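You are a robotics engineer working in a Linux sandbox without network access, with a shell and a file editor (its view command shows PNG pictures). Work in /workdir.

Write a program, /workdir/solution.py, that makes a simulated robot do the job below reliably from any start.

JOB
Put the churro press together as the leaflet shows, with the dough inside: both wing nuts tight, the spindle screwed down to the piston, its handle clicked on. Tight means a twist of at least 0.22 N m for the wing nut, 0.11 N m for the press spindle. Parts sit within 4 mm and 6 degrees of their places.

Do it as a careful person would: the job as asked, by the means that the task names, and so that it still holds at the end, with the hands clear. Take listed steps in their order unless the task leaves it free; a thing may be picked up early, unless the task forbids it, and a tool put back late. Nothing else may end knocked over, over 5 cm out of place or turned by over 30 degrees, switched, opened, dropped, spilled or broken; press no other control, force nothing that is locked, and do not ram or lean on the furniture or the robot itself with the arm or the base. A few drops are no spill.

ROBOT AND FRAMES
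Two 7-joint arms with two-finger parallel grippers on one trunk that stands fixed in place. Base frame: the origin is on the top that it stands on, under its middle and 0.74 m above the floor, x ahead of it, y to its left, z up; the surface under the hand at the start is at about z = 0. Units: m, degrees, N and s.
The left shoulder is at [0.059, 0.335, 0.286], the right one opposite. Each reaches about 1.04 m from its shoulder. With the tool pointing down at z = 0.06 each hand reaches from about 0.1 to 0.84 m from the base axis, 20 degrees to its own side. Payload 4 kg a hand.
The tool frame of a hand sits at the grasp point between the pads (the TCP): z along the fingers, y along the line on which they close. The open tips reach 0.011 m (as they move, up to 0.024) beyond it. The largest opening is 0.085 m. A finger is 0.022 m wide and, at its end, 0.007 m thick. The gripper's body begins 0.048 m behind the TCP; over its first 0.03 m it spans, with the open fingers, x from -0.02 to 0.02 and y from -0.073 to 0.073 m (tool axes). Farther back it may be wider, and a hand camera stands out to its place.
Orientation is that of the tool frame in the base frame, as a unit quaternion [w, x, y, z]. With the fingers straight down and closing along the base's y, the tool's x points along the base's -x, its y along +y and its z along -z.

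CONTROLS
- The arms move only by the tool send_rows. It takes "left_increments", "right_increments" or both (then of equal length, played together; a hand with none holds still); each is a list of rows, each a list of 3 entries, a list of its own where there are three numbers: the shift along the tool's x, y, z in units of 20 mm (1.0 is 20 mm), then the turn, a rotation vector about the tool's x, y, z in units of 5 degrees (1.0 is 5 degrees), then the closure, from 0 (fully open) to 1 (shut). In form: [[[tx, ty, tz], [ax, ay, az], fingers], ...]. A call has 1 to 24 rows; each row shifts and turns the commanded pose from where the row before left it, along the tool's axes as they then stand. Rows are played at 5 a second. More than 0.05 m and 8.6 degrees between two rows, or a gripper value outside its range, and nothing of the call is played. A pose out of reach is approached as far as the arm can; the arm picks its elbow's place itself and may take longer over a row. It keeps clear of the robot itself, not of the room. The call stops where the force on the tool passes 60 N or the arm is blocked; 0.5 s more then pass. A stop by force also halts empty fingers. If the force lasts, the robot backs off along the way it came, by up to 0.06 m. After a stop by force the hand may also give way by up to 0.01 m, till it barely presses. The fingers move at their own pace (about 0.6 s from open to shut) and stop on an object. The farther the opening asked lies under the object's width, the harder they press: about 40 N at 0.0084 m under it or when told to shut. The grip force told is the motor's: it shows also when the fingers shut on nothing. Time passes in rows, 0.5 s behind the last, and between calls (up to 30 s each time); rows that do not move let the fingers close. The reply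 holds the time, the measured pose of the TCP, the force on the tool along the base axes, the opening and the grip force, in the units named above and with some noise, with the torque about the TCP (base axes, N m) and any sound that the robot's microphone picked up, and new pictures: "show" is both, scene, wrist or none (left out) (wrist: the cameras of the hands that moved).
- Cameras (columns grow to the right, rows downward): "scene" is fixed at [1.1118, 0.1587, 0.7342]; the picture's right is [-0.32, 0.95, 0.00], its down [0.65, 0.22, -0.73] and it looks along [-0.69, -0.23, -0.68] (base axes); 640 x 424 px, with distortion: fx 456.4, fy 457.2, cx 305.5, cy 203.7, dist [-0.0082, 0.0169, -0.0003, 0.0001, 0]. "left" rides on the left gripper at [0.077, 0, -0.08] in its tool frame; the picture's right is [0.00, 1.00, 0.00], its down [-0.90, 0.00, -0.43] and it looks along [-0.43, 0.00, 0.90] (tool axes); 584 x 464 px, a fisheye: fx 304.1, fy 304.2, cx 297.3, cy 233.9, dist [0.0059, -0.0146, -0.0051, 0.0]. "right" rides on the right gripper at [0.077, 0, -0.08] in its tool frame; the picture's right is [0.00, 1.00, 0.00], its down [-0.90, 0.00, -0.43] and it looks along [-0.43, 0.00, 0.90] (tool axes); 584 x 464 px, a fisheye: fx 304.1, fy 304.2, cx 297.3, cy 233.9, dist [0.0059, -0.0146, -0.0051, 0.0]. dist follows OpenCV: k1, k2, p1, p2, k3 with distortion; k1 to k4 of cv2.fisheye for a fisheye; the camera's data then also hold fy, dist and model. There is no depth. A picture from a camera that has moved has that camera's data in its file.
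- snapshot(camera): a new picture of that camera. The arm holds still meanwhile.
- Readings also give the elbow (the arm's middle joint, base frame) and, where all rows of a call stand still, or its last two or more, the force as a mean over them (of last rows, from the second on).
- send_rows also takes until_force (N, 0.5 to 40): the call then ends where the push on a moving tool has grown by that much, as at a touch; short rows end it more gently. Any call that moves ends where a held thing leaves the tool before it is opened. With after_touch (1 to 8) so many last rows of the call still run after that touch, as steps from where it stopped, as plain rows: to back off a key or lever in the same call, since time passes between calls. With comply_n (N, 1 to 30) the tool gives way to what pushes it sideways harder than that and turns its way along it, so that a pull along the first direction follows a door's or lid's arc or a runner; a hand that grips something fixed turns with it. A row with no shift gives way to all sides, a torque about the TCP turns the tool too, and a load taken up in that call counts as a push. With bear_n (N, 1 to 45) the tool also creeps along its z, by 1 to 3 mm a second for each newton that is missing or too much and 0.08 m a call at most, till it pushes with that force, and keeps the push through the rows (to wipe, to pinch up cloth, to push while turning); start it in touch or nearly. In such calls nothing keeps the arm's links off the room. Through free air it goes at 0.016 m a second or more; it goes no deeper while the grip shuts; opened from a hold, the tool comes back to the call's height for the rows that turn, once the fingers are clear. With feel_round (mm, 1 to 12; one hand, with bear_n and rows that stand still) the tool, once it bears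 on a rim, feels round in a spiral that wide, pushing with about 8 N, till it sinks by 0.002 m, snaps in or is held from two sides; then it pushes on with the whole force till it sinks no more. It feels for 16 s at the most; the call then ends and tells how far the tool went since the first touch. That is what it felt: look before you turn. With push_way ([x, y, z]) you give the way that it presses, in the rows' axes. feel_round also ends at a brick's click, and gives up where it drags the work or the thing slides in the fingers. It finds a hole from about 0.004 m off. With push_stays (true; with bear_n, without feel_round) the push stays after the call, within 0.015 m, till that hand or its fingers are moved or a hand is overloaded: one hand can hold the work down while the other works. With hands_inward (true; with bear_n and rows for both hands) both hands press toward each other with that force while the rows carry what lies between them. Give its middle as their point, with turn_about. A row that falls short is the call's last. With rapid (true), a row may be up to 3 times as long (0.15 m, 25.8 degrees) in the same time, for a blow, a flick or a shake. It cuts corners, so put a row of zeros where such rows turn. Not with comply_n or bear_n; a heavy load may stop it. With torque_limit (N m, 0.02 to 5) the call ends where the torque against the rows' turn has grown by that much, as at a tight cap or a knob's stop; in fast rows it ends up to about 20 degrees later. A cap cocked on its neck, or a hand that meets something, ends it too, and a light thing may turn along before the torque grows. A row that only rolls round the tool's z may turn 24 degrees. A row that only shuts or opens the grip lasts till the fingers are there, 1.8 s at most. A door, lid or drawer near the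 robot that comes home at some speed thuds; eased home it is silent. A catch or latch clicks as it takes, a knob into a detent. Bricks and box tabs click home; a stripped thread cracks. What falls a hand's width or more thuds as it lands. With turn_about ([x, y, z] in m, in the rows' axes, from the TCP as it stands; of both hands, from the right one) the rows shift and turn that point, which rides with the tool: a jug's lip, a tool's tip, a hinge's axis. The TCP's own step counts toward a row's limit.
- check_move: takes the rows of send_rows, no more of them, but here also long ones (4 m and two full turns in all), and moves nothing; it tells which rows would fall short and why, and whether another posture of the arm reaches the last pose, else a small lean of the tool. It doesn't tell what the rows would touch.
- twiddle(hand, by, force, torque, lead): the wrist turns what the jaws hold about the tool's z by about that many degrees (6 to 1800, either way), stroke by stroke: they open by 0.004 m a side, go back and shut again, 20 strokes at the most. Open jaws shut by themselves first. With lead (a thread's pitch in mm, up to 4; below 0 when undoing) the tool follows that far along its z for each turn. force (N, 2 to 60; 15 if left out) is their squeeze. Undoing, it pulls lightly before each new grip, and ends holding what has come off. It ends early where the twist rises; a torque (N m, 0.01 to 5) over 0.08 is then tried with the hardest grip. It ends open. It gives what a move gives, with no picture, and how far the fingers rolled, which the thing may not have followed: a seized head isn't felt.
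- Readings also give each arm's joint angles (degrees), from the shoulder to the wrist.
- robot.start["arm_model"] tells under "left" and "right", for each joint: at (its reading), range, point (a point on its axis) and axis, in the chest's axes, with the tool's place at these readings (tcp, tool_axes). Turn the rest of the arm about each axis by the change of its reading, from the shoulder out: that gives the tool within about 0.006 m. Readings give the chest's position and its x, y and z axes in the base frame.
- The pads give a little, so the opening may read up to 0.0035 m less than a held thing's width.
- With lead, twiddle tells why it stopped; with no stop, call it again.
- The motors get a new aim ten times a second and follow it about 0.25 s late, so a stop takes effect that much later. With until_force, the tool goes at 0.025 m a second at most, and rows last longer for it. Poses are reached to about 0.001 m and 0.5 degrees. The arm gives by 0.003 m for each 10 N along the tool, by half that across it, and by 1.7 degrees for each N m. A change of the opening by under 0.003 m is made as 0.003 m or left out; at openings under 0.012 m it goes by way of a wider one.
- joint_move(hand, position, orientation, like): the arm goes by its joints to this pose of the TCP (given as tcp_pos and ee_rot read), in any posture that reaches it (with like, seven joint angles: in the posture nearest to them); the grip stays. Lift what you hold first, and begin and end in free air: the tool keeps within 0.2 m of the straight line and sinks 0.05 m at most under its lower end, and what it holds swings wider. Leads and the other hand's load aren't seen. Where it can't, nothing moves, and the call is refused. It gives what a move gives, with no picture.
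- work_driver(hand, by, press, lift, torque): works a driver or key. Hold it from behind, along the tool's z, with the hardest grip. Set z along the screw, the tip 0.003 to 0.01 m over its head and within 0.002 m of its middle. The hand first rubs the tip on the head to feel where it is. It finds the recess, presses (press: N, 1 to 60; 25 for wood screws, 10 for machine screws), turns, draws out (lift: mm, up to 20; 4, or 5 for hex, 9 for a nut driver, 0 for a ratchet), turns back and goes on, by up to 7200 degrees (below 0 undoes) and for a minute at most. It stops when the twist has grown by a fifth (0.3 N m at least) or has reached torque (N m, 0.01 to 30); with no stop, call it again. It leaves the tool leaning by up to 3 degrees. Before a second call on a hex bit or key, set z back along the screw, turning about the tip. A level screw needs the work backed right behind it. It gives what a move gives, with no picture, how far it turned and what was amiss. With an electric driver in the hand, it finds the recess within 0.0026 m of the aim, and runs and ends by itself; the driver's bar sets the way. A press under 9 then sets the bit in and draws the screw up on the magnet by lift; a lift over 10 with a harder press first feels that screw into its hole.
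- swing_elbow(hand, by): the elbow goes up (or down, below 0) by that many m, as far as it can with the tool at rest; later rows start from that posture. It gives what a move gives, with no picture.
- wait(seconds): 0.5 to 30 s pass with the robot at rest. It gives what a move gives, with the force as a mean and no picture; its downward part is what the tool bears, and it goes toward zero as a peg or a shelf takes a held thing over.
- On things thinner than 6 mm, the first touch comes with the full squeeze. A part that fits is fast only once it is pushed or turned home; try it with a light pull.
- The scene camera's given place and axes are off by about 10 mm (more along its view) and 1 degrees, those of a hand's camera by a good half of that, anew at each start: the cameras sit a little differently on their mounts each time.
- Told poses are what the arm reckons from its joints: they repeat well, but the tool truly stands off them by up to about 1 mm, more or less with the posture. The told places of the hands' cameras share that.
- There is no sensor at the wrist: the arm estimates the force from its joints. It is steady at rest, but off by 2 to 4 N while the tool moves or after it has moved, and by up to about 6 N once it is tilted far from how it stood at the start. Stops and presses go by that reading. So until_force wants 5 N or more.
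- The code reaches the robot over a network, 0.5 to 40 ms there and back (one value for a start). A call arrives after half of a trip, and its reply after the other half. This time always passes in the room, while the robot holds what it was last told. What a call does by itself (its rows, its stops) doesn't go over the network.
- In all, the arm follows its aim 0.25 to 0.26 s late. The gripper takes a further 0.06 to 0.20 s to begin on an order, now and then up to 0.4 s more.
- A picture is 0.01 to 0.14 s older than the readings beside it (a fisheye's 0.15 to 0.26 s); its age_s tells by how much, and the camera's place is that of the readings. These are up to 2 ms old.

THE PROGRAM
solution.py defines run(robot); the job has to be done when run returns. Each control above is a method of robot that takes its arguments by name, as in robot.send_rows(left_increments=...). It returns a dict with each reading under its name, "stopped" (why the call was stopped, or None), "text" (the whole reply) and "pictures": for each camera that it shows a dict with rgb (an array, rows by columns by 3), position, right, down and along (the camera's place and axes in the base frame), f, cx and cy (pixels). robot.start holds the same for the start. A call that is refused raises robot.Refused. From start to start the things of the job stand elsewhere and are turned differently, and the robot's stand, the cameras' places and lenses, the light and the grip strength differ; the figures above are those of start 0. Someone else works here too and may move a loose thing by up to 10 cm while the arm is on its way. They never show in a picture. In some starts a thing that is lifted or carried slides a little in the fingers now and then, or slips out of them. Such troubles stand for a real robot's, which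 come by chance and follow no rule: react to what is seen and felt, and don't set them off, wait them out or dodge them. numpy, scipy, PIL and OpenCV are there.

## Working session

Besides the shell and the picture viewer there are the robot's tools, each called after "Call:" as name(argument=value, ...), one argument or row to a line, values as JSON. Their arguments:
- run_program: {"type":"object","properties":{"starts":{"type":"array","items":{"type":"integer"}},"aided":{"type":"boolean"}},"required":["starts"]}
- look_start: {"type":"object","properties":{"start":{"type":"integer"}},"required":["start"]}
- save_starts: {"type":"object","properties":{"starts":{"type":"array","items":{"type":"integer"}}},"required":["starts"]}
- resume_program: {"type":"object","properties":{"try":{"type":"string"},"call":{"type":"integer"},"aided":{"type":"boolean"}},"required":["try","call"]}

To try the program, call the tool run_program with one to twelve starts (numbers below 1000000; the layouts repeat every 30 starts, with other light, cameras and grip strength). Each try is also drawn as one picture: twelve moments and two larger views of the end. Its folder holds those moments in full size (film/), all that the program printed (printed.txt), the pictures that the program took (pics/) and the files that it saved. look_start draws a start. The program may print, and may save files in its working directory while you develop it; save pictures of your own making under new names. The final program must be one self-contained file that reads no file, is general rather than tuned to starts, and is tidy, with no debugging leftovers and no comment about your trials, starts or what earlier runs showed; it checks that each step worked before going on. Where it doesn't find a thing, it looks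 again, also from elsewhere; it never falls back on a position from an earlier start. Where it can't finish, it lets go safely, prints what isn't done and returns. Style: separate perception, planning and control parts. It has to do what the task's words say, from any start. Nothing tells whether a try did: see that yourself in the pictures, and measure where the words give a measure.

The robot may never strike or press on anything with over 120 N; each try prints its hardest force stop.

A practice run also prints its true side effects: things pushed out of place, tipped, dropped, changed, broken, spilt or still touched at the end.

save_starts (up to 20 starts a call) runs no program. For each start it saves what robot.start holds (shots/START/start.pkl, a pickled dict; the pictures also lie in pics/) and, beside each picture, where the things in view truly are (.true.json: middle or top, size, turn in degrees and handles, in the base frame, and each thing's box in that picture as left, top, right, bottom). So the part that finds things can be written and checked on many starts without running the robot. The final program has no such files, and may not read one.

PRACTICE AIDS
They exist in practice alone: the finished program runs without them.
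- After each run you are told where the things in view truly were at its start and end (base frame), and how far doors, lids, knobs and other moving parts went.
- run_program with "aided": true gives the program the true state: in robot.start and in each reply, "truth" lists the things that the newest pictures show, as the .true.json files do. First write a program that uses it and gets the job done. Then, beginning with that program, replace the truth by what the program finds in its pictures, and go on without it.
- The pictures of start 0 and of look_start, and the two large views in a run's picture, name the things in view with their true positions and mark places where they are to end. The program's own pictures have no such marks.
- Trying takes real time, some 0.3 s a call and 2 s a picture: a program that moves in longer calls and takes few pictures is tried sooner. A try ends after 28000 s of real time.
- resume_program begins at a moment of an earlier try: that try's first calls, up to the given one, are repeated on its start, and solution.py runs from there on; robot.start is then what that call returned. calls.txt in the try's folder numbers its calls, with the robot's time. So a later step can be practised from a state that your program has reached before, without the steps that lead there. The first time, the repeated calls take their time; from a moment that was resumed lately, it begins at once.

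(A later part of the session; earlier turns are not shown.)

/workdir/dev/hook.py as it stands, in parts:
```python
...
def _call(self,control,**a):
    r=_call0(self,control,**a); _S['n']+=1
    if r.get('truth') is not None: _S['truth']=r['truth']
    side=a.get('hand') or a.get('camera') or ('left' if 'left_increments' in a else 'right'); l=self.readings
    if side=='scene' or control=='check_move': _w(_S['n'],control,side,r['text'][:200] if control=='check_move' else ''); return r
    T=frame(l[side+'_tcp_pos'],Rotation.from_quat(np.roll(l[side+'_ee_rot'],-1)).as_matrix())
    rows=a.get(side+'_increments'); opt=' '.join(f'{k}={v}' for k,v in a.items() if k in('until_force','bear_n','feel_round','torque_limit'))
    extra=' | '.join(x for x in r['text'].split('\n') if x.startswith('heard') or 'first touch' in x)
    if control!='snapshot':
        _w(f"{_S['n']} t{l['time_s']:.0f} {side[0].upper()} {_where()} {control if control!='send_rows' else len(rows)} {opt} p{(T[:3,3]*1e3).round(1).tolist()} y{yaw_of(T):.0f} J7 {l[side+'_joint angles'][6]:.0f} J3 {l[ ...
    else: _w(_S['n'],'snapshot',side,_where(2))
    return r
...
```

```bash
cd /workdir; tail -1 runs/021_start3/log.txt; grep -n ">>>>" runs/021_start3/log.txt; sed -n 1,150p runs/021_start3/log.txt | cut -c1-215
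```

```text
real 3801
68:>>>> nozzle: done
107:>>>> barrel: done
147:>>>> dough: done
185:>>>> piston: done
252:>>>> crossbar: done
396:>>>> first wing nut: done
531:>>>> second wing nut: done
836:>>>> spindle: it does not get tight
854:>>>> spindle: it slipped out of the fingers
876:>>>> spindle: it slipped out of the fingers
907:>>>> spindle: send_rows was refused: row 1 steps farther than a row can; nothing moved
936:>>>> spindle: send_rows was refused: row 1 steps farther than a row can; nothing moved
940:>>>> Giving up: the spindle could not be fitted. Not done: spindle, handle
1 t1 L _run_code.get_ready.play 3  p[427.4, 169.3, 369.7] y0 J7 149 J3 -31 e0.69 F[1.0, 0.5, -0.7] T0.09 g85.1/0.0  
2 t9 L _run_code.get_ready.go_by_joints joint_move  p[270.1, 510.5, 419.8] y-140 J7 0 J3 7 e0.70 F[-0.7, 0.1, -1.7] T0.14 g85.1/0.0  
3 t10 R _run_code.get_ready.play 2  p[498.9, -216.1, 370.6] y0 J7 147 J3 -55 e0.66 F[1.0, -0.5, -0.7] T0.05 g85.1/0.1  
4 t18 R _run_code.get_ready.go_by_joints joint_move  p[270.5, -509.8, 419.6] y141 J7 2 J3 -5 e0.71 F[0.7, 0.3, -0.9] T0.27 g85.1/0.1  
5 snapshot scene 
6 t24 R travel.follow.play 23  p[525.8, 41.6, 263.3] y179 J7 -54 J3 -38 e0.58 F[-0.2, -0.7, -0.8] T0.15 g85.1/0.1  
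7 snapshot right look_down.look
      fit use.calibrate stand q0.82 at[550.3, 37.6, -0.5] h95.7 tilt0.5 moved[1.3, 2.2, -0.5] err[8.8, 1.9] z-0.5 yaw-0.3 ttilt0
      fit use.calibrate stand q0.82 at[550.2, 37.5, -0.8] h95.8 tilt0.3 moved[-3.1, -10.5, -0.8] err[8.9, 2.1] z-0.8 yaw-0.2 ttilt0
8 t28 R travel.follow.play 15  p[550.8, 37.1, 263.5] y97 J7 -127 J3 -20 e0.57 F[-0.3, -0.3, -0.4] T0.18 g85.1/0.1  
9 snapshot right look_down.look
      fit use.calibrate stand q0.83 at[545.6, 27.6, -1.0] h95.8 tilt0.6 moved[1.0, 1.9, -1.0] err[3.6, -6.8] z-1.0 yaw-0.2 ttilt0
      fit use.calibrate stand q0.62 at[545.4, 29.0, -5.0] h96.1 tilt0.3 moved[3.6, -11.6, -5.0] err[3.9, -5.8] z-5.0 yaw0.1 ttilt0
10 t34 R travel.follow.play 24  p[546.1, 27.7, 263.6] y-103 J7 22 J3 -50 e0.56 F[-0.7, 0.6, -1.8] T0.27 g85.1/0.1  
11 snapshot right look_down.look
      fit use.calibrate stand q0.90 at[542.0, 42.9, -0.9] h95.6 tilt0.4 moved[-0.5, 1.0, -0.9] err[1.6, 7.4] z-0.9 yaw-0.4 ttilt0
      fit use.calibrate stand q0.84 at[542.3, 42.9, -1.1] h95.7 tilt0.3 moved[-13.8, 2.2, -1.1] err[1.3, 7.4] z-1.1 yaw-0.3 ttilt0
12 t38 R travel.follow.play 15  p[542.5, 42.7, 263.1] y-22 J7 98 J3 -64 e0.53 F[1.1, -0.4, -0.4] T0.09 g85.1/0.0  
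13 snapshot right look_down.look
      fit use.calibrate stand q0.93 at[534.7, 35.9, -0.7] h95.6 tilt0.5 moved[0.7, -0.8, -0.7] err[-6.0, 1.7] z-0.7 yaw-0.4 ttilt0
      fit use.calibrate stand q0.94 at[534.7, 35.8, -0.8] h95.5 tilt0.5 moved[-0.5, 12.8, -0.8] err[-6.0, 1.7] z-0.8 yaw-0.5 ttilt0
      CAL [542.5  35.2   0. ] -85.1 q0.87 [-0.6  5.5  2.2] [-5.2  5.3 14.8]
14 t43 R travel.follow.play 22  p[512.5, -221.2, 269.9] y-166 J7 -16 J3 -42 e0.66 F[0.5, 0.2, -1.1] T0.4 g85.1/0.0  
15 snapshot right look_down.look
      fit survey.search nozzle q0.89 at[601.3, -171.4, 3.3] h-0.0 tilt0.0 moved[-0.1, 0.3, -0.7] err[1.3, -1.4] z-0.7 yaw0.0 ttilt0
      fit survey.search nozzle q0.52 at[595.6, -168.5, 4.0] h-0.0 tilt0.0 moved[7.6, 3.1, -0.0] err[-4.4, 1.5] z-0.0 yaw0.0 ttilt0
      fit survey.search barrel q0.93 at[450.3, -284.7, 3.4] h0.0 tilt0.1 moved[-1.2, 0.9, -0.6] err[0.2, 0.3] z-0.6 yaw0.0 ttilt0
      fit survey.search dough q0.96 at[600.5, -286.6, 2.9] h0.0 tilt0.1 moved[0.5, -0.9, -1.1] err[0.5, -1.6] z-1.1 yaw0.0 ttilt0
      fit survey.search piston q0.87 at[451.7, -169.9, 4.4] h0.0 tilt0.0 moved[0.2, 0.2, 0.4] err[1.7, 0.1] z0.4 yaw0.0 ttilt0
      fit survey.search nut q0.61 at[597.8, -171.7, 4.1] h154.3 tilt0.0 moved[0.0, 1.7, 0.1] err[-26.2, -390.7] z0.1 yaw66.3 ttilt0
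      fit survey.search spindle q0.73 at[322.3, -74.4, 4.0] h-0.0 tilt0.0 moved[1.3, -0.2, 0.0] err[-130.7, -428.4] z0.0 yaw0.0 ttilt0
      PLAN nozzle right lean 0 yaw 195 way 315 cost 5.1 at [ 601. -171.    3.]
16 t48 R travel.follow.play 9  p[602.1, -171.3, 150.1] y-165 J7 -21 J3 -36 e0.57 F[-0.3, 0.9, 0.0] T0.32 g69.3/0.1  
17 t50 R fit_part.take.raise_elbow swing_elbow  p[601.7, -171.0, 150.1] y-165 J7 -3 J3 -3 e0.60 F[0.5, -0.9, -1.5] T0.15 g69.3/0.1  
18 snapshot right take.look
      fit survey.search nozzle q0.90 at[600.7, -170.2, 4.1] h-0.0 tilt0.0 moved[0.9, -0.3, 0.1] err[0.7, -0.2] z0.1 yaw0.0 ttilt0
      fit survey.search dough q0.98 at[599.0, -286.4, 2.6] h0.0 tilt0.1 moved[-0.8, -1.0, -1.4] err[-0.9, -1.4] z-1.4 yaw0.0 ttilt0
      fit survey.search nut q0.52 at[604.0, -172.8, 4.0] h23.5 tilt0.0 moved[-0.3, -3.1, 0.0] err[-20.0, -391.8] z0.0 yaw-64.5 ttilt0
      PLAN nozzle right lean 0 yaw 195 way 315 cost 5.1 at [ 601. -170.    4.]
19 t52 R travel.follow.play 5  p[601.2, -170.1, 57.7] y-165 J7 -3 J3 -3 e0.56 F[0.3, -0.4, 0.0] T0.31 g69.3/0.0  
20 snapshot right take.look
      fit fit_part.take nozzle q0.97 at[600.7, -169.7, 4.8] h0.0 tilt0.1 moved[-0.1, 0.5, 0.6] err[0.7, 0.3] z0.8 yaw0.0 ttilt0
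21 t54 R take.follow.play 3  p[600.9, -169.4, 52.0] y-165 J7 -4 J3 -3 e0.56 F[0.1, 0.6, -0.2] T0.3 g69.3/0.0  
22 t55 R take.lower.play 5 until_force=8 p[601.1, -169.2, 37.7] y-165 J7 -4 J3 -3 e0.55 F[-0.2, 0.1, 0.2] T0.23 g69.3/0.0  
23 t57 R grip.set_fingers.play 1  p[601.2, -169.2, 37.7] y-165 J7 -4 J3 -3 e0.55 F[0.2, 0.2, 0.3] T0.22 g44.9/38.1  
24 snapshot right take.look
      fit take.see_load nozzle q0.94 at[600.3, -169.4, 4.1] h-165.0 tilt0.1 moved[0.2, -0.1, -0.6] err[0.3, -0.3] z0.1 yaw0.0 ttilt0
      fit take.see_load nozzle q0.96 at[601.0, -169.2, 4.8] h-165.0 tilt0.6 moved[-0.5, -0.1, 0.0] err[0.9, -0.2] z0.8 yaw0.0 ttilt0
25 t60 R travel.follow.play 15  p[543.0, 36.0, 262.9] y-130 J7 9 J3 -11 e0.59 F[-0.2, -0.3, -3.3] T0.25 g44.9/37.9  
26 snapshot right look_at_press.look
      fit see_stand.fitted stand q0.89 at[542.6, 34.8, -0.4] h-85.4 tilt0.1 moved[0.3, 0.0, -0.4] err[1.5, -0.1] z-0.4 yaw-1.4 ttilt0
      fit line_up.see_load nozzle q0.91 at[542.5, 35.6, 228.8] h-130.0 tilt0.1 moved[-0.0, -0.0, -0.5] err[0.5, -0.4] z-0.2 yaw0.0 ttilt0
      fit line_up.see_load nozzle q0.92 at[542.3, 35.3, 228.5] h-130.0 tilt0.6 moved[0.3, 0.0, -0.8] err[0.3, -0.6] z-0.5 yaw0.0 ttilt0
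27 t62 R put_in.follow.play 3  p[544.0, 35.4, 253.1] y-130 J7 9 J3 -11 e0.59 F[-0.1, -0.9, -3.1] T0.35 g44.9/37.7  
28 t64 R put_in.follow.play 7  p[543.2, 35.2, 119.4] y-130 J7 8 J3 -10 e0.56 F[0.8, 0.0, -1.5] T-0.01 g44.9/38.3  
29 snapshot right look_at_press.look
      fit see_stand.fitted stand q0.93 at[541.6, 35.2, 0.2] h-85.2 tilt0.1 moved[-0.4, -0.9, 0.2] err[0.6, 0.4] z0.2 yaw-1.2 ttilt0
      fit line_up.see_load nozzle q0.92 at[542.5, 34.7, 85.7] h-130.0 tilt0.1 moved[0.2, -0.1, 0.4] err[0.5, -0.3] z-0.3 yaw0.0 ttilt0
      fit line_up.see_load nozzle q0.93 at[542.4, 34.4, 85.5] h-130.0 tilt0.6 moved[0.5, -0.1, 0.2] err[0.4, -0.5] z-0.5 yaw0.0 ttilt0
30 t65 R put_in.follow.play 3  p[542.7, 35.9, 112.9] y-130 J7 7 J3 -10 e0.55 F[-0.2, 0.9, -1.5] T0.26 g44.9/37.5  
31 t67 R put_in.lower.play 7 until_force=7 p[542.8, 36.6, 96.6] y-130 J7 7 J3 -10 e0.55 F[-0.5, -0.5, -1.7] T0.23 g44.9/37.7 stopped in row 7 (right hand): the force on the tool changed by as much as was asked; the 
32 t68 R let_go.set_fingers.play 1  p[542.9, 36.6, 96.8] y-130 J7 7 J3 -10 e0.55 F[-0.6, -0.5, 0.1] T0.22 g69.5/0.1  
33 t70 R withdraw.rise.play 11  p[542.2, 36.4, 248.6] y-130 J7 9 J3 -11 e0.59 F[-0.1, 0.4, -1.3] T0.06 g69.5/0.1  
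34 t71 R withdraw.rise.go_by_joints joint_move  p[542.4, 36.3, 248.4] y-130 J7 9 J3 -11 e0.59 F[-0.1, 0.4, -1.3] T0.06 g69.5/0.0  
35 snapshot right look_at_press.look
      fit see_stand.fitted stand q0.87 at[542.1, 34.8, -0.2] h-85.2 tilt0.1 moved[0.5, 0.5, -0.2] err[1.0, -0.2] z-0.2 yaw-1.2 ttilt0
      fit confirm.see_part nozzle q0.89 at[542.7, 35.7, 62.7] h-130.0 tilt0.0 moved[-0.2, -0.1, -0.1] err[0.6, -0.3] z-0.3 yaw0.0 ttilt0
>>>> nozzle: done
      PLAN barrel right lean 0 yaw 225 way 330 cost 0.7 at [ 450. -285.    3.]
36 t75 R travel.follow.play 15  p[450.4, -284.9, 150.1] y-135 J7 34 J3 -8 e0.67 F[0.3, 0.1, -0.7] T0.2 g76.3/0.1  
37 t76 R fit_part.take.raise_elbow swing_elbow  p[450.3, -284.9, 150.1] y-135 J7 34 J3 -8 e0.67 F[0.3, 0.2, -0.7] T0.21 g76.3/0.1  
38 snapshot right take.look
      fit survey.search barrel q0.76 at[450.6, -284.9, 4.5] h-0.0 tilt0.0 moved[0.4, 1.3, 0.5] err[0.6, 0.1] z0.5 yaw0.0 ttilt0
      fit survey.search piston q0.85 at[451.7, -170.5, 4.6] h-0.0 tilt0.0 moved[-0.1, -1.3, 0.6] err[1.7, -0.5] z0.6 yaw0.0 ttilt0
      fit survey.search spindle q0.60 at[331.9, -194.8, 4.4] h-0.0 tilt0.0 moved[0.1, 4.4, 0.4] err[-121.1, -548.8] z0.4 yaw0.0 ttilt0
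      PLAN barrel right lean 0 yaw 225 way 330 cost 0.7 at [ 451. -285.    5.]
39 t79 R travel.follow.play 3  p[451.0, -285.2, 123.4] y-135 J7 34 J3 -7 e0.67 F[-0.3, -0.5, -0.9] T0.15 g76.3/0.1  
40 snapshot right take.look
      fit fit_part.take barrel q0.77 at[450.8, -284.7, 4.1] h-0.0 tilt0.1 moved[0.1, 0.2, -0.5] err[0.8, 0.3] z0.1 yaw0.0 ttilt0
41 t80 R take.follow.play 3  p[451.3, -285.1, 117.4] y-135 J7 33 J3 -7 e0.66 F[0.1, -0.9, -0.8] T0.09 g76.3/0.0  
42 t82 R take.lower.play 9 until_force=8 p[450.8, -284.6, 86.9] y-135 J7 33 J3 -7 e0.65 F[0.4, -0.3, -0.1] T0.4 g76.3/0.0  
43 t84 R grip.set_fingers.play 1  p[450.9, -284.6, 87.1] y-135 J7 33 J3 -7 e0.65 F[0.5, -0.1, -0.2] T0.33 g54.8/37.1  
44 snapshot right take.look
      fit take.see_load barrel q0.81 at[450.7, -284.5, 4.0] h-135.0 tilt0.0 moved[-0.0, -0.5, -0.0] err[0.6, 0.5] z0.0 yaw0.0 ttilt0
      fit take.see_load barrel q0.79 at[450.7, -284.5, 4.1] h-135.0 tilt0.1 moved[-0.1, -0.5, 0.0] err[0.7, 0.5] z0.1 yaw0.0 ttilt0
45 t88 R travel.follow.play 18  p[542.8, 36.1, 310.6] y-115 J7 23 J3 -15 e0.58 F[-1.6, -2.3, -1.9] T0.09 g54.8/37.4  
46 snapshot right look_at_press.look
      fit see_stand.fitted stand q0.90 at[542.3, 34.8, -0.2] h-85.0 tilt0.0 moved[-0.1, 0.2, -0.2] err[1.2, -0.1] z-0.2 yaw-1.0 ttilt0
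      fit line_up.see_load barrel q0.77 at[542.8, 36.3, 227.5] h-115.5 tilt0.1 moved[-0.2, 0.3, -0.0] err[0.7, 0.2] z0.5 yaw0.0 ttilt0
      fit line_up.see_load barrel q0.77 at[543.0, 36.3, 227.6] h-115.5 tilt0.2 moved[-0.3, 0.5, 0.1] err[0.8, 0.3] z0.6 yaw0.0 ttilt0
      fit line_up.see_part nozzle q0.87 at[542.8, 35.7, 62.9] h-129.7 tilt0.0 moved[0.1, 0.1, 0.2] err[0.8, -0.3] z-0.1 yaw0.0 ttilt0
47 t89 R put_in.follow.play 3  p[542.3, 35.8, 300.6] y-115 J7 23 J3 -15 e0.58 F[-1.2, 0.5, -2.1] T0.2 g54.8/37.5  
48 t91 R put_in.follow.play 7  p[543.0, 35.7, 177.0] y-115 J7 21 J3 -15 e0.57 F[-0.1, -0.6, -1.2] T0.2 g54.8/37.0  
49 snapshot right look_at_press.look
      fit see_stand.fitted stand q0.94 at[541.9, 35.1, 0.2] h-85.1 tilt0.1 moved[-0.3, -0.4, 0.2] err[0.9, 0.3] z0.2 yaw-1.1 ttilt0
      fit line_up.see_load barrel q0.72 at[543.0, 35.9, 93.8] h-114.9 tilt0.2 moved[-0.1, -0.1, -0.1] err[0.9, 0.8] z-0.2 yaw0.0 ttilt0
      fit line_up.see_load barrel q0.73 at[543.0, 36.2, 93.8] h-114.9 tilt0.3 moved[-0.4, -0.2, -0.1] err[0.9, 1.0] z-0.2 yaw0.0 ttilt0
      fit line_up.see_part nozzle q0.00 at[542.5, 36.1, 63.3] h-129.8 tilt0.1 moved[-0.0, 0.0, -0.0] err[0.5, 0.1] z0.3 yaw0.0 ttilt0
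50 t92 R put_in.follow.play 3  p[543.1, 36.2, 170.7] y-115 J7 21 J3 -15 e0.57 F[-0.3, -1.2, -1.6] T0.16 g54.8/37.3  
51 t94 R put_in.lower.play 8 until_force=7 p[543.0, 36.3, 150.2] y-115 J7 21 J3 -15 e0.56 F[-0.7, 0.5, -0.2] T0.36 g54.8/37.7 stopped in row 8 (right hand): the force on the tool changed by as much as was asked; the
52 t95 R let_go.set_fingers.play 1  p[543.0, 36.3, 150.2] y-115 J7 21 J3 -15 e0.56 F[-0.3, 0.8, -0.5] T0.36 g76.3/0.0  
53 t97 R withdraw.rise.play 7  p[542.6, 37.0, 249.0] y-115 J7 22 J3 -15 e0.58 F[0.2, 1.8, -0.8] T0.15 g76.3/0.0  
54 t98 R withdraw.rise.go_by_joints joint_move  p[542.7, 36.9, 248.8] y-115 J7 22 J3 -15 e0.58 F[0.3, 1.8, -0.5] T0.14 g76.3/0.0  
55 snapshot right look_at_press.look
      fit see_stand.fitted stand q0.86 at[542.3, 35.0, 0.1] h-85.4 tilt0.0 moved[0.2, 0.4, 0.1] err[1.3, 0.0] z0.1 yaw-1.4 ttilt0
      fit confirm.see_part barrel q0.95 at[543.3, 35.7, 67.7] h-115.3 tilt0.1 moved[0.0, 0.1, 0.5] err[1.3, -0.3] z0.7 yaw0.0 ttilt0
>>>> barrel: done
      PLAN dough right lean 0 yaw 240 way 330 cost 3.5 at [ 599. -286.    3.]
56 t102 R travel.follow.play 15  p[598.6, -286.5, 149.4] y-120 J7 48 J3 -13 e0.61 F[0.0, -1.1, -0.4] T0.22 g68.4/0.0  
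57 t103 R fit_part.take.raise_elbow swing_elbow  p[598.7, -286.4, 149.7] y-120 J7 48 J3 -13 e0.61 F[-0.1, -1.0, -0.3] T0.21 g68.4/0.1  
58 snapshot right take.look
      fit survey.search dough q0.94 at[600.5, -285.5, 2.8] h0.0 tilt0.1 moved[-0.0, -0.7, -1.2] err[0.5, -0.5] z-1.2 yaw0.0 ttilt0
      fit survey.search piston q0.95 at[451.9, -168.9, 4.0] h0.0 tilt0.1 moved[-7.6, 1.9, 0.0] err[1.9, 1.1] z0.0 yaw0.0 ttilt0
      PLAN dough right lean 0 yaw 240 way 330 cost 3.5 at [ 601. -286.    3.]
59 t105 R travel.follow.play 4  p[600.3, -285.5, 81.7] y-120 J7 47 J3 -12 e0.58 F[-0.5, 1.0, -0.1] T0.32 g68.4/0.2  
60 snapshot right take.look
      fit fit_part.take dough q0.98 at[600.3, -285.1, 2.9] h0.0 tilt0.1 moved[-0.2, 0.4, 0.1] err[0.4, -0.2] z-1.1 yaw0.0 ttilt0
61 t107 R take.follow.play 3  p[600.1, -285.1, 77.1] y-120 J7 47 J3 -12 e0.58 F[-0.2, 1.1, 0.9] T0.26 g68.4/0.0  
62 t108 R take.lower.play 6 until_force=8 p[600.2, -285.1, 56.6] y-120 J7 47 J3 -12 e0.57 F[0.0, 0.1, -0.5] T0.23 g68.4/0.0  
63 t110 R grip.set_fingers.play 1  p[600.3, -285.0, 56.9] y-120 J7 47 J3 -12 e0.57 F[0.3, 0.1, -0.5] T0.23 g41.1/3.7 stopped in row 1 (right hand): the held thing left the tool; the commanded pose is now the measure
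64 t111 R grip.set_fingers.play 1  p[600.3, -285.0, 57.0] y-120 J7 47 J3 -12 e0.57 F[0.3, 0.2, -0.3] T0.24 g40.7/2.8  
65 t112 R grip.rest.play 2  p[600.3, -285.0, 56.9] y-120 J7 47 J3 -12 e0.57 F[0.3, 0.2, -0.3] T0.24 g41.1/3.4  
66 snapshot right take.look
      fit take.see_load dough q0.75 at[600.4, -285.9, 2.6] h-120.0 tilt0.2 moved[0.7, 0.4, -0.2] err[0.4, -1.0] z-1.4 yaw0.0 ttilt0
      fit take.see_load dough q0.70 at[600.2, -285.9, 2.4] h-120.0 tilt0.2 moved[0.8, 0.3, -0.4] err[0.2, -1.0] z-1.6 yaw0.0 ttilt0
67 t116 R travel.follow.play 18  p[543.3, 36.3, 283.5] y-115 J7 22 J3 -15 e0.58 F[0.0, -0.7, -0.6] T0.19 g40.7/3.0  
68 snapshot right look_at_press.look
      fit see_stand.fitted stand q0.93 at[542.5, 34.8, -0.2] h-85.2 tilt0.1 moved[0.2, 0.1, -0.2] err[1.5, -0.1] z-0.2 yaw-1.2 ttilt0
      fit line_up.see_load dough q0.61 at[543.2, 35.7, 229.5] h-115.5 tilt0.1 moved[-0.4, -0.3, 0.3] err[0.2, -0.3] z-0.5 yaw0.0 ttilt0
      fit line_up.see_load dough q0.57 at[543.4, 35.6, 229.7] h-115.5 tilt0.7 moved[-0.5, -0.1, 0.4] err[0.2, -0.2] z-0.3 yaw0.0 ttilt0
      fit line_up.see_part barrel q0.93 at[543.2, 35.5, 67.6] h-115.1 tilt0.2 moved[0.1, -0.2, 0.3] err[1.2, -0.4] z0.6 yaw0.0 ttilt0
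69 t117 R put_in.follow.play 3  p[543.5, 36.0, 272.8] y-115 J7 22 J3 -15 e0.58 F[0.0, -0.4, -2.7] T0.29 g40.7/2.9  
70 t118 R put_in.follow.play 4  p[543.5, 36.1, 221.4] y-115 J7 21 J3 -15 e0.58 F[0.2, 1.3, -1.5] T0.19 g40.7/3.1  
71 snapshot right look_at_press.look
      fit see_stand.fitted stand q0.91 at[542.1, 35.1, -0.2] h-85.3 tilt0.1 moved[-0.3, -0.3, -0.2] err[1.1, 0.2] z-0.2 yaw-1.3 ttilt0
      fit line_up.see_load dough q0.71 at[543.2, 35.4, 167.0] h-115.5 tilt0.1 moved[0.1, -0.1, -0.5] err[0.2, -0.6] z-1.0 yaw0.0 ttilt0
      fit line_up.see_load dough q0.70 at[543.3, 35.5, 167.2] h-115.5 tilt0.4 moved[-0.0, -0.1, -0.2] err[0.1, -0.4] z-0.8 yaw0.0 ttilt0
      fit line_up.see_part barrel q0.95 at[543.0, 36.0, 67.7] h-115.1 tilt0.3 moved[-0.2, 0.1, 0.1] err[1.0, 0.2] z0.7 yaw0.0 ttilt0
72 t120 R put_in.follow.play 3  p[543.4, 36.0, 214.6] y-115 J7 21 J3 -15 e0.58 F[0.8, 1.0, -0.5] T0.25 g40.7/2.8  
73 t122 R put_in.lower.play 10 until_force=6 p[543.9, 36.6, 181.1] y-115 J7 21 J3 -15 e0.57 F[-0.2, -0.4, -1.0] T0.36 g40.7/2.7  
74 t123 R let_go.set_fingers.play 1  p[543.7, 36.6, 181.5] y-115 J7 21 J3 -15 e0.57 F[-0.4, -1.1, -0.9] T0.21 g67.5/0.1  
75 t125 R withdraw.rise.play 5  p[543.4, 36.3, 249.1] y-115 J7 22 J3 -15 e0.58 F[0.0, 0.3, -1.5] T0.02 g67.5/0.0  
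76 t125 R withdraw.rise.go_by_joints joint_move  p[543.4, 36.4, 248.8] y-115 J7 22 J3 -15 e0.58 F[0.1, 0.2, -1.5] T0.02 g67.5/0.0  
77 snapshot right look_at_press.look
      fit see_stand.fitted stand q0.88 at[542.1, 35.1, 0.0] h-85.2 tilt0.1 moved[-0.0, 0.0, 0.0] err[1.0, 0.1] z0.0 yaw-1.2 ttilt0
      fit confirm.see_part dough q0.83 at[542.9, 34.5, 82.4] h-115.4 tilt0.1 moved[1.4, -0.0, -0.7] err[1.8, 0.5] z-0.6 yaw0.0 ttilt0
>>>> dough: done
      PLAN piston right lean 0 yaw 240 way 345 cost 4.1 at [ 452. -169.    4.]
78 t129 R travel.follow.play 12  p[451.9, -169.1, 149.8] y-120 J7 30 J3 -14 e0.66 F[0.1, 0.5, 0.5] T0.15 g41.6/0.1  
79 t130 R fit_part.take.raise_elbow swing_elbow  p[452.0, -169.1, 150.0] y-120 J7 30 J3 -14 e0.66 F[0.2, 0.4, 0.5] T0.14 g41.6/0.1  
```

```bash
cd /workdir; sed -n 165,400p runs/021_start3/log.txt | grep -v "survey.search\|snapshot" | sed -E 's/ J3 [-0-9]+ e[0-9.]+//; s/torque_limit/tl/; s/stopped in row//; s/.play//' | cut -c1-170 | awk 'NR<95 || /twist|fit |>>>|hand\)/' | head -170
```

```text
      fit see_stand.fitted stand q0.88 at[542.6, 34.7, -0.1] h-85.1 tilt0.1 moved[0.4, 0.4, -0.1] err[1.4, -0.3] z-0.1 yaw-1.1 ttilt0
      fit line_up.see_load piston q0.81 at[541.8, 35.9, 227.6] h-100.1 tilt0.3 moved[-0.0, -0.1, -0.0] err[0.9, -0.0] z0.6 yaw0.0 ttilt0
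      fit line_up.see_load piston q0.80 at[541.8, 35.9, 227.7] h-100.1 tilt0.6 moved[0.0, -0.1, 0.1] err[0.9, 0.1] z0.7 yaw0.0 ttilt0
      fit line_up.see_part barrel q0.89 at[542.7, 35.1, 68.5] h-115.0 tilt0.2 moved[0.7, -0.4, 0.7] err[0.6, 0.3] z1.5 yaw0.0 ttilt0
89 t142 R put_in.follow 3  p[541.6, 34.5, 272.9] y-100 J7 36 F[0.3, -0.4, 0.7] T0.17 g18.0/37.8  
90 t143 R put_in.follow 4  p[541.8, 34.8, 221.0] y-100 J7 35 F[0.6, -0.1, -1.8] T0.15 g18.0/37.9  
      fit see_stand.fitted stand q0.92 at[542.1, 34.9, 0.0] h-85.1 tilt0.1 moved[-0.2, -0.4, 0.0] err[1.0, 0.1] z0.0 yaw-1.1 ttilt0
      fit line_up.see_load piston q0.74 at[542.0, 35.1, 166.7] h-100.1 tilt0.1 moved[0.2, -0.2, 0.0] err[0.9, 0.1] z1.7 yaw0.0 ttilt1
      fit line_up.see_load piston q0.74 at[541.9, 35.1, 166.8] h-100.1 tilt0.1 moved[0.2, -0.2, 0.1] err[0.9, 0.1] z1.8 yaw0.0 ttilt1
      fit line_up.see_part barrel q0.80 at[542.4, 35.1, 68.0] h-115.0 tilt0.3 moved[0.2, 0.2, -0.6] err[0.4, 0.3] z1.0 yaw0.0 ttilt0
92 t144 R put_in.follow 3  p[542.0, 35.1, 213.3] y-100 J7 35 F[0.0, 0.0, -0.6] T0.36 g18.0/37.6  
93 t147 R put_in.lower 9 until_force=6 p[542.1, 35.4, 184.4] y-100 J7 35 F[0.2, -0.3, 0.0] T0.62 g18.0/37.9  
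94 t148 R let_go.set_fingers 1  p[542.2, 35.4, 184.5] y-100 J7 35 F[0.3, -0.3, 0.3] T0.63 g41.6/0.1  
95 t149 R withdraw.rise 5  p[541.3, 36.1, 249.2] y-100 J7 36 F[0.2, 0.3, 0.0] T0.27 g41.6/0.1  
96 t150 R withdraw.rise.go_by_joints joint_move  p[541.4, 35.9, 248.8] y-100 J7 36 F[0.2, 0.2, 0.1] T0.27 g41.6/0.0  
      fit see_stand.fitted stand q0.87 at[542.4, 35.1, -0.2] h-85.3 tilt0.1 moved[-0.1, 0.3, -0.2] err[1.4, -0.1] z-0.2 yaw-1.3 ttilt0
      fit confirm.see_part piston q0.91 at[542.6, 35.5, 127.8] h-100.3 tilt0.1 moved[0.0, -0.1, -0.0] err[0.6, -0.5] z-0.2 yaw0.0 ttilt0
>>>> piston: done
98 t156 R travel.follow 24  p[269.7, -510.2, 420.1] y140 J7 -2 F[-0.3, -0.4, -0.6] T0.24 g84.7/0.1  
99 t160 L travel.follow 21  p[540.3, 34.8, 262.7] y108 J7 26 F[-0.6, 1.7, 0.4] T0.06 g85.1/0.0  
      fit use.calibrate stand q0.87 at[542.2, 38.7, -7.7] h94.4 tilt0.4 moved[6.2, -0.4, -7.7] err[0.6, 3.3] z-7.7 yaw-1.6 ttilt0
      fit use.calibrate stand q0.40 at[536.9, 23.3, -0.4] h4.9 tilt0.3 moved[-4.9, 4.9, -0.4] err[-3.7, -11.5] z-0.4 yaw88.9 ttilt0
101 t164 L travel.follow 14  p[540.9, 38.0, 262.5] y28 J7 98 F[-0.4, 1.1, -1.1] T-0.04 g85.1/0.0  
      fit use.calibrate stand q0.84 at[546.6, 36.3, -7.7] h94.6 tilt0.5 moved[-3.1, -6.8, -7.7] err[4.8, 1.5] z-7.7 yaw-1.4 ttilt0
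      fit use.calibrate stand q0.76 at[546.4, 36.4, -6.5] h94.6 tilt0.3 moved[-12.6, 6.8, -6.5] err[4.9, 1.4] z-6.5 yaw-1.4 ttilt0
103 t170 L travel.follow 24  p[545.2, 35.9, 263.3] y-172 J7 -47 F[-1.0, 0.9, -0.4] T-0.03 g85.1/0.1  
104 t171 L travel.follow 1  p[545.2, 35.9, 263.2] y-172 J7 -47 F[-0.9, 0.9, -0.4] T-0.03 g85.1/0.1  
      fit use.calibrate stand q0.82 at[538.8, 34.8, -8.0] h94.6 tilt0.4 moved[1.7, 5.0, -8.0] err[-1.7, -0.6] z-8.0 yaw-1.4 ttilt0
      fit use.calibrate stand q0.57 at[538.8, 36.3, -3.2] h95.1 tilt0.4 moved[-12.7, 6.6, -3.2] err[-2.5, 0.5] z-3.2 yaw-0.9 ttilt0
106 t174 L travel.follow 14  p[536.8, 34.3, 262.6] y-92 J7 -119 F[0.2, 0.4, 0.2] T0.08 g85.1/0.1  
      fit use.calibrate stand q0.88 at[542.2, 30.9, -6.8] h94.8 tilt0.2 moved[-6.4, 2.6, -6.8] err[1.4, -3.7] z-6.8 yaw-1.2 ttilt0
      fit use.calibrate stand q0.44 at[545.5, 5.6, 3.2] h8.5 tilt0.3 moved[-0.9, 2.7, 3.2] err[3.9, -29.3] z3.2 yaw-87.5 ttilt0
      CAL [ 5.428e+02  3.480e+01 -1.000e-01] -85.3 q0.84 [-1.2  1.7 -8.2] [5.8 4.5 2.1]
108 t179 L travel.follow 16  p[514.7, 282.7, 269.8] y173 J7 -6 F[0.0, 0.7, -0.6] T-0.01 g85.1/0.0  
      PLAN crossbar left lean 0 yaw 88 way 180 cost 0.1 at [541. 255.   4.]
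110 t184 L travel.follow 17  p[539.4, 254.6, 149.2] y88 J7 63 F[-0.8, 1.3, -1.9] T0.1 g53.2/0.1  
111 t186 L fit_part.take.raise_elbow swing_elbow  p[539.4, 254.5, 149.4] y88 J7 74 F[0.6, 1.1, -1.2] T0.06 g53.2/0.0  
      PLAN crossbar left lean 0 yaw 88 way 180 cost 0.1 at [541. 256.   4.]
113 t188 L travel.follow 5  p[539.5, 255.3, 53.0] y88 J7 72 F[-0.5, 1.1, 0.0] T0.08 g53.2/0.0  
      fit fit_part.take crossbar q0.94 at[541.5, 256.0, 4.7] h87.6 tilt0.0 moved[-0.2, -0.1, 0.8] err[1.4, 0.0] z0.7 yaw-0.4 ttilt0
115 t189 L take.follow 3  p[540.2, 254.9, 47.5] y88 J7 72 F[0.0, 0.6, -0.1] T0.07 g53.2/0.0  
116 t191 L take.lower 6 until_force=8 p[540.1, 255.2, 29.4] y88 J7 71 F[0.1, -1.2, -0.4] T0.11 g53.2/0.1  
117 t192 L grip.set_fingers 1  p[540.1, 255.2, 29.5] y88 J7 71 F[-0.2, -1.3, -0.3] T0.12 g29.9/37.6  
      fit take.see_load crossbar q0.98 at[541.4, 256.0, 4.7] h87.5 tilt0.2 moved[-0.1, -1.3, 0.0] err[1.4, 0.0] z0.7 yaw-0.5 ttilt0
      fit take.see_load crossbar q0.97 at[541.6, 255.9, 4.8] h87.5 tilt1.1 moved[-0.2, -1.5, 0.1] err[1.5, -0.1] z0.8 yaw-0.5 ttilt0
119 t196 L travel.follow 15  p[539.0, 33.1, 253.9] y94 J7 47 F[0.6, 1.1, -1.5] T0.03 g29.9/38.0  
      fit see_stand.fitted stand q0.97 at[542.8, 34.9, -1.1] h-85.1 tilt0.0 moved[-0.0, 0.0, -1.1] err[1.8, -0.1] z-1.1 yaw-1.1 ttilt0
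      fit line_up.see_load crossbar q0.94 at[540.0, 33.9, 228.8] h94.1 tilt0.1 moved[-0.2, 0.3, -0.3] err[0.9, -0.1] z0.8 yaw-0.9 ttilt0
      fit line_up.see_load crossbar q0.94 at[540.0, 33.9, 228.8] h94.1 tilt0.3 moved[-0.2, 0.2, -0.3] err[1.0, -0.1] z0.8 yaw-0.9 ttilt0
121 t197 L put_in.follow 3  p[539.6, 33.6, 243.3] y95 J7 46 F[0.2, 0.2, -2.4] T0.08 g29.9/37.6  
122 t198 L put_in.follow 3  p[539.4, 33.6, 240.6] y95 J7 46 F[0.1, 0.9, -2.7] T0.11 g29.9/37.9  
      fit see_stand.fitted stand q0.97 at[542.8, 34.7, -0.7] h-85.2 tilt0.0 moved[0.2, -0.0, -0.7] err[1.8, -0.3] z-0.7 yaw-1.2 ttilt0
      fit line_up.see_load crossbar q0.93 at[540.5, 34.4, 215.7] h94.6 tilt0.2 moved[-0.1, -0.2, 0.2] err[1.5, -0.6] z0.7 yaw-0.4 ttilt0
      fit line_up.see_load crossbar q0.93 at[540.6, 34.3, 215.8] h94.6 tilt0.3 moved[-0.1, -0.2, 0.3] err[1.5, -0.6] z0.8 yaw-0.4 ttilt0
124 t199 L put_in.follow 3  p[539.5, 33.3, 234.1] y95 J7 46 F[0.1, 0.5, -1.2] T0.11 g29.9/37.8  
125 t202 L put_in.lower 11 until_force=7 p[540.5, 33.7, 203.6] y95 J7 45 F[1.8, 1.1, 0.2] T-0.02 g29.9/37.8  11 (left hand): the force on the tool changed by as much as w
126 t203 L let_go.set_fingers 1  p[540.5, 33.7, 203.5] y95 J7 45 F[1.0, 1.0, -0.4] T-0.01 g53.7/0.0  
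127 t204 L withdraw.rise 3  p[540.8, 33.6, 247.4] y95 J7 46 F[1.2, 1.6, -1.7] T-0.08 g53.7/0.1  
128 t205 L withdraw.rise.go_by_joints joint_move  p[540.9, 33.6, 247.2] y95 J7 46 F[1.2, 1.4, -1.4] T-0.07 g53.7/0.0  
      fit see_stand.fitted stand q0.92 at[542.8, 34.8, -0.1] h-85.3 tilt0.1 moved[-0.2, 0.1, -0.1] err[1.7, -0.2] z-0.1 yaw-1.3 ttilt0
      fit confirm.see_part crossbar q0.88 at[541.8, 34.6, 178.4] h94.8 tilt0.1 moved[0.1, -0.2, 0.5] err[1.8, -0.4] z0.4 yaw-1.2 ttilt0
>>>> crossbar: done
      PLAN first wing nut left lean 0 yaw 90 way 225 cost 1.2 at [625. 218.   3.]
130 t208 L travel.follow 12  p[625.8, 218.1, 149.3] y90 J7 70 F[-1.7, 1.0, -0.4] T0.06 g40.7/0.1  
131 t210 L fit_part.take.raise_elbow swing_elbow  p[625.8, 218.0, 149.8] y90 J7 77 F[-1.9, 1.4, 0.6] T0.11 g40.7/0.0  
      PLAN first wing nut left lean 0 yaw 86 way 225 cost 1.2 at [625. 218.   4.]
133 t213 L travel.follow 7  p[624.9, 218.7, 58.4] y86 J7 79 F[1.2, 0.3, -2.6] T0.17 g40.7/0.1  
      fit fit_part.take nut q0.80 at[625.6, 219.3, 3.4] h88.1 tilt0.0 moved[0.9, -0.2, -0.5] err[1.6, 0.3] z-0.6 yaw0.1 ttilt0
135 t214 L take.follow 3  p[625.6, 219.9, 52.1] y88 J7 78 F[0.2, 0.6, -1.6] T0.11 g40.7/0.1  
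136 t216 L take.lower 7 until_force=8 p[625.6, 218.8, 30.9] y88 J7 79 F[-0.4, 1.7, 0.7] T0.23 g40.7/0.1  
137 t217 L grip.set_fingers 1  p[625.6, 218.8, 30.7] y88 J7 79 F[-0.3, 1.6, 0.7] T0.23 g16.7/38.1  
      fit take.see_load nut q0.84 at[627.2, 219.6, 2.7] h88.0 tilt0.1 moved[0.3, -1.4, -0.6] err[1.2, 0.6] z-1.3 yaw0.0 ttilt0
      fit take.see_load nut q0.84 at[626.9, 220.0, 1.9] h88.3 tilt1.6 moved[0.8, -1.1, -1.4] err[1.1, 1.1] z-2.1 yaw0.3 ttilt0
139 t220 L travel.follow 16  p[546.3, -21.9, 257.5] y140 J7 7 F[0.4, -0.8, -0.8] T-0.02 g16.7/38.0  
      fit see_stand.fitted stand q0.89 at[543.6, 35.2, -0.2] h-85.4 tilt0.1 moved[-0.3, 0.8, -0.2] err[2.6, 0.3] z-0.2 yaw-1.4 ttilt0
      fit line_up.see_load nut q0.84 at[546.8, -21.4, 229.5] h140.1 tilt0.2 moved[-0.8, 0.9, -0.1] err[0.8, 0.6] z-1.5 yaw0.1 ttilt0
      fit line_up.see_load nut q0.80 at[546.5, -21.2, 229.4] h139.2 tilt1.0 moved[-0.5, 1.0, -0.2] err[0.6, 0.6] z-1.6 yaw-0.8 ttilt0
141 t222 L put_in.follow 3  p[547.3, -19.6, 247.6] y139 J7 8 F[0.0, -0.1, 0.5] T0.16 g16.7/38.0  
142 t223 L put_in.follow 3  p[547.6, -19.8, 244.1] y139 J7 8 F[-1.1, 1.2, 1.3] T0.18 g16.7/37.8  
      fit see_stand.fitted stand q0.89 at[543.3, 35.2, -0.2] h-85.4 tilt0.0 moved[-0.0, -0.3, -0.2] err[2.4, 0.2] z-0.2 yaw-1.4 ttilt0
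      fit line_up.see_load nut q0.87 at[547.9, -19.1, 216.0] h140.2 tilt0.1 moved[0.3, -0.0, -0.0] err[-0.1, 0.9] z-1.0 yaw1.2 ttilt0
      fit line_up.see_load nut q0.87 at[547.4, -18.9, 215.6] h140.5 tilt0.9 moved[0.7, 0.2, -0.4] err[-0.5, 1.1] z-1.4 yaw1.5 ttilt0
144 t224 L put_in.follow 3  p[547.6, -19.8, 237.8] y139 J7 8 F[-0.3, 1.1, 0.0] T0.12 g16.7/37.6  
145 t226 L put_in.lower 6 until_force=7 p[547.3, -20.1, 229.9] y139 J7 8 F[-0.4, 1.9, 0.1] T0.22 g16.7/37.9  5 (left hand): the force on the tool changed by as much as wa
146 t227 L screw.roll_by 3 tl=0.35 p[548.1, -19.9, 230.5] y74 J7 52 F[-0.6, 1.2, 0.0] T0.14 g16.7/37.8  
147 t228 L twist.rest 1  p[548.0, -19.9, 230.3] y74 J7 52 F[-0.6, 1.3, 0.0] T0.15 g16.7/37.7  
148 t229 L let_go.set_fingers 1  p[548.0, -19.9, 230.3] y74 J7 52 F[-0.7, 1.2, 0.2] T0.15 g50.8/0.0  
149 t232 L screw.roll_by 8  p[547.3, -20.3, 230.2] y-106 J7 -86 F[0.6, 0.2, 0.8] T-0.04 g50.8/0.1  
150 t233 L grip.set_fingers 1  p[546.6, -19.9, 230.0] y-106 J7 -86 F[-1.2, 1.3, 1.1] T-0.08 g16.7/38.0  
151 t238 L screw.roll_by 8 tl=0.35 p[547.0, -19.2, 229.6] y74 J7 45 F[-2.9, 3.1, -0.3] T0.02 g16.7/37.8  
152 t239 L twist.rest 1  p[547.0, -19.2, 229.6] y74 J7 45 F[-2.9, 3.2, -0.3] T0.02 g16.7/37.4  
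153 t240 L let_go.set_fingers 1  p[547.0, -19.2, 229.6] y74 J7 45 F[0.1, 0.9, -1.1] T-0.01 g50.8/0.0  
154 t243 L screw.roll_by 8  p[547.2, -20.0, 229.8] y-106 J7 -84 F[1.4, -1.0, -2.0] T-0.06 g50.8/0.0  
155 t244 L grip.set_fingers 1  p[546.7, -19.9, 229.7] y-106 J7 -84 F[-0.4, -0.2, -1.4] T-0.08 g16.7/38.0  
157 t248 L twist.rest 1  p[547.0, -19.0, 228.9] y74 J7 45 F[-5.4, 3.8, 1.3] T0.12 g16.7/37.9  
162 t258 L twist.rest 1  p[547.0, -19.4, 227.4] y74 J7 45 F[-3.0, 2.2, 0.6] T-0.01 g16.7/37.7  
167 t267 L twist.rest 1  p[546.9, -19.4, 227.4] y74 J7 45 F[-3.4, 3.5, -0.9] T0.11 g16.7/38.1  
172 t277 L twist.rest 1  p[546.9, -20.0, 226.4] y73 J7 44 F[-6.4, 0.7, -0.1] T0.09 g16.7/37.6  
177 t287 L twist.rest 1  p[547.1, -19.2, 226.0] y74 J7 44 F[-5.5, 1.5, 0.0] T0.13 g16.7/37.9  
182 t297 L twist.rest 1  p[547.3, -19.4, 224.4] y74 J7 44 F[-5.5, 4.3, 0.5] T0.02 g16.7/37.4  
187 t307 L twist.rest 1  p[547.4, -19.5, 223.6] y74 J7 44 F[-7.2, 2.6, 0.0] T0.05 g16.7/37.5  
192 t317 L twist.rest 1  p[547.2, -19.7, 223.7] y73 J7 44 F[-5.6, 2.8, -0.1] T0.02 g16.7/37.1  
197 t326 L twist.rest 1  p[547.2, -19.2, 222.9] y74 J7 44 F[-4.7, 3.3, 1.1] T0.09 g16.7/37.1  
202 t335 L twist.rest 1  p[546.9, -19.9, 222.2] y-151 J7 -41 F[-2.7, 0.5, 1.2] T0.11 g16.7/37.4  
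204 t338 L twist.rest 1  p[546.9, -19.7, 222.0] y164 J7 1 F[-3.1, 1.5, -0.7] T0.13 g16.7/37.8  
206 t340 L twist.rest 1  p[547.1, -19.6, 221.8] y119 J7 42 F[-2.1, 4.9, -1.0] T0.22 g16.7/38.0  
208 t343 L twist.rest 1  p[547.3, -19.6, 221.7] y74 J7 84 F[-2.7, 3.5, -0.9] T0.06 g16.7/38.0  
213 t351 L twist.rest 1  p[546.7, -20.0, 222.7] y-151 J7 -40 F[-2.9, 2.3, 1.1] T-0.05 g16.7/37.6  
215 t354 L twist.rest 1  p[546.6, -19.7, 222.6] y164 J7 2 F[-5.4, 0.8, -1.2] T0.14 g16.7/38.0  
217 t356 L twist.rest 1  p[547.2, -19.3, 222.3] y119 J7 43 F[-3.3, 1.0, 0.7] T0.13 g16.7/38.0  
219 t359 L twist.rest 1  p[547.5, -19.5, 222.1] y74 J7 84 F[-2.2, 2.1, -0.7] T0.07 g16.7/37.9  
223 t367 L screw.roll_by 6 tl=0.35 p[547.3, -19.5, 222.0] y-138 J7 -51 F[-0.1, -1.8, 0.2] T0.03 g16.1/38.0  5 (left hand): the torque grew by the amount asked; the comman
224 t367 L twist.rest 1  p[547.3, -19.5, 222.0] y-138 J7 -51 F[-0.3, -1.9, 0.7] T0.05 g16.1/38.3  
225 t368 L screw.roll_by 7 tl=0.35 p[547.4, -19.5, 222.0] y-148 J7 -42 F[0.8, 0.5, -0.4] T-0.02 g15.6/37.6  3 (left hand): the torque grew by the amount asked; the comman
226 t369 L twist.rest 1  p[547.4, -19.5, 222.0] y-148 J7 -43 F[1.5, 0.5, -0.4] T-0.02 g15.6/37.8  
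227 t370 L screw.roll_by 7 tl=0.35 p[547.3, -19.7, 222.0] y-151 J7 -40 F[1.1, 1.2, -1.6] T-0.05 g15.6/37.7  2 (left hand): the torque grew by the amount asked; the comman
228 t371 L twist.rest 1  p[547.3, -19.7, 222.0] y-151 J7 -40 F[0.7, 1.5, -1.1] T0.0 g15.6/38.3  
229 t372 L screw.roll_by 7 tl=0.35 p[547.3, -19.6, 222.0] y-154 J7 -37 F[1.4, 1.0, -0.1] T0.05 g16.1/38.3  3 (left hand): the torque grew by the amount asked; the command
230 t372 L twist.rest 1  p[547.3, -19.6, 222.0] y-154 J7 -37 F[1.8, 1.0, -0.4] T0.0 g16.1/37.7  
231 t373 L screw.roll_by 7 tl=0.35 p[547.4, -19.6, 222.0] y-156 J7 -35 F[0.1, 0.1, -0.4] T-0.03 g16.1/37.8  2 (left hand): the torque grew by the amount asked; the comman
232 t374 L twist.rest 1  p[547.4, -19.6, 222.0] y-156 J7 -35 F[0.4, 0.2, -0.5] T-0.01 g16.1/38.2  
233 t375 L screw.roll_by 7 tl=0.35 p[547.4, -19.6, 221.9] y-158 J7 -34 F[0.7, 1.3, 0.5] T0.17 g16.1/37.9  2 (left hand): the torque grew by the amount asked; the commande
234 t376 L twist.rest 1  p[547.4, -19.6, 221.9] y-158 J7 -34 F[0.9, 1.3, 0.2] T0.18 g16.1/38.2  
235 t376 L screw.roll_by 7 tl=0.35 p[547.2, -19.7, 221.9] y-160 J7 -32 F[-0.8, 0.3, 1.2] T0.18 g16.1/37.8  2 (left hand): the torque grew by the amount asked; the command
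236 t377 L twist.rest 1  p[547.2, -19.7, 221.9] y-160 J7 -32 F[-0.7, 0.3, 1.3] T0.19 g16.1/38.0  
237 t378 L screw.roll_by 7 tl=0.35 p[547.0, -19.8, 221.9] y-162 J7 -30 F[-1.7, 1.1, 1.7] T0.19 g16.1/37.8  2 (left hand): the torque grew by the amount asked; the command
238 t379 L twist.rest 1  p[547.0, -19.8, 221.9] y-162 J7 -30 F[-1.9, 1.1, 1.4] T0.21 g16.1/37.7  
239 t380 L screw.roll_by 7 tl=0.35 p[547.3, -19.7, 221.9] y-165 J7 -28 F[0.4, -0.5, 1.2] T0.15 g16.1/37.7  2 (left hand): the torque grew by the amount asked; the command
240 t380 L twist.rest 1  p[547.3, -19.7, 221.9] y-165 J7 -28 F[0.7, -0.4, 1.0] T0.18 g16.1/37.8  
241 t381 L screw.roll_by 7 tl=0.35 p[547.3, -19.7, 221.9] y-167 J7 -27 F[0.4, -1.2, -0.2] T0.06 g16.1/37.8  2 (left hand): the torque grew by the amount asked; the comman
242 t382 L twist.rest 1  p[547.3, -19.7, 221.9] y-167 J7 -27 F[0.9, -0.9, -0.2] T0.1 g16.1/38.1  
243 t383 L screw.roll_by 7 tl=0.35 p[547.3, -19.7, 221.9] y-169 J7 -25 F[0.8, -0.6, 0.1] T0.16 g16.1/37.8  2 (left hand): the torque grew by the amount asked; the command
244 t384 L twist.rest 1  p[547.3, -19.7, 221.9] y-169 J7 -25 F[1.2, -0.9, 0.1] T0.12 g16.1/37.8  
245 t384 L screw.roll_by 7 tl=0.35 p[547.2, -19.7, 221.9] y-171 J7 -24 F[0.5, 0.3, 0.0] T0.1 g16.1/37.8  2 (left hand): the torque grew by the amount asked; the commanded
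246 t385 L twist.rest 1  p[547.2, -19.7, 221.9] y-171 J7 -24 F[0.7, 0.6, 0.0] T0.1 g16.1/37.8  
247 t386 L screw.roll_by 7 tl=0.35 p[547.0, -19.7, 221.9] y-172 J7 -22 F[0.2, 0.8, 0.5] T0.21 g16.1/37.9  2 (left hand): the torque grew by the amount asked; the commande
248 t387 L twist.rest 1  p[547.0, -19.7, 221.9] y-172 J7 -22 F[-0.2, 1.2, 0.7] T0.27 g16.1/37.5  
250 t388 L twist.rest 1  p[547.3, -19.8, 221.9] y-176 J7 -19 F[-2.9, 2.0, 0.5] T0.72 g16.5/37.5  
      fit see_stand.fitted stand q0.88 at[544.6, 35.6, 0.6] h-85.1 tilt0.1 moved[-0.3, 1.3, 0.6] err[2.5, 0.5] z0.6 yaw-1.1 ttilt0
      fit confirm.see_part nut q0.62 at[548.5, -19.1, 192.2] h-174.5 tilt0.1 moved[-0.3, 0.3, -0.5] err[1.4, 0.9] z0.2 yaw-26.5 ttilt0
>>>> first wing nut: done
```

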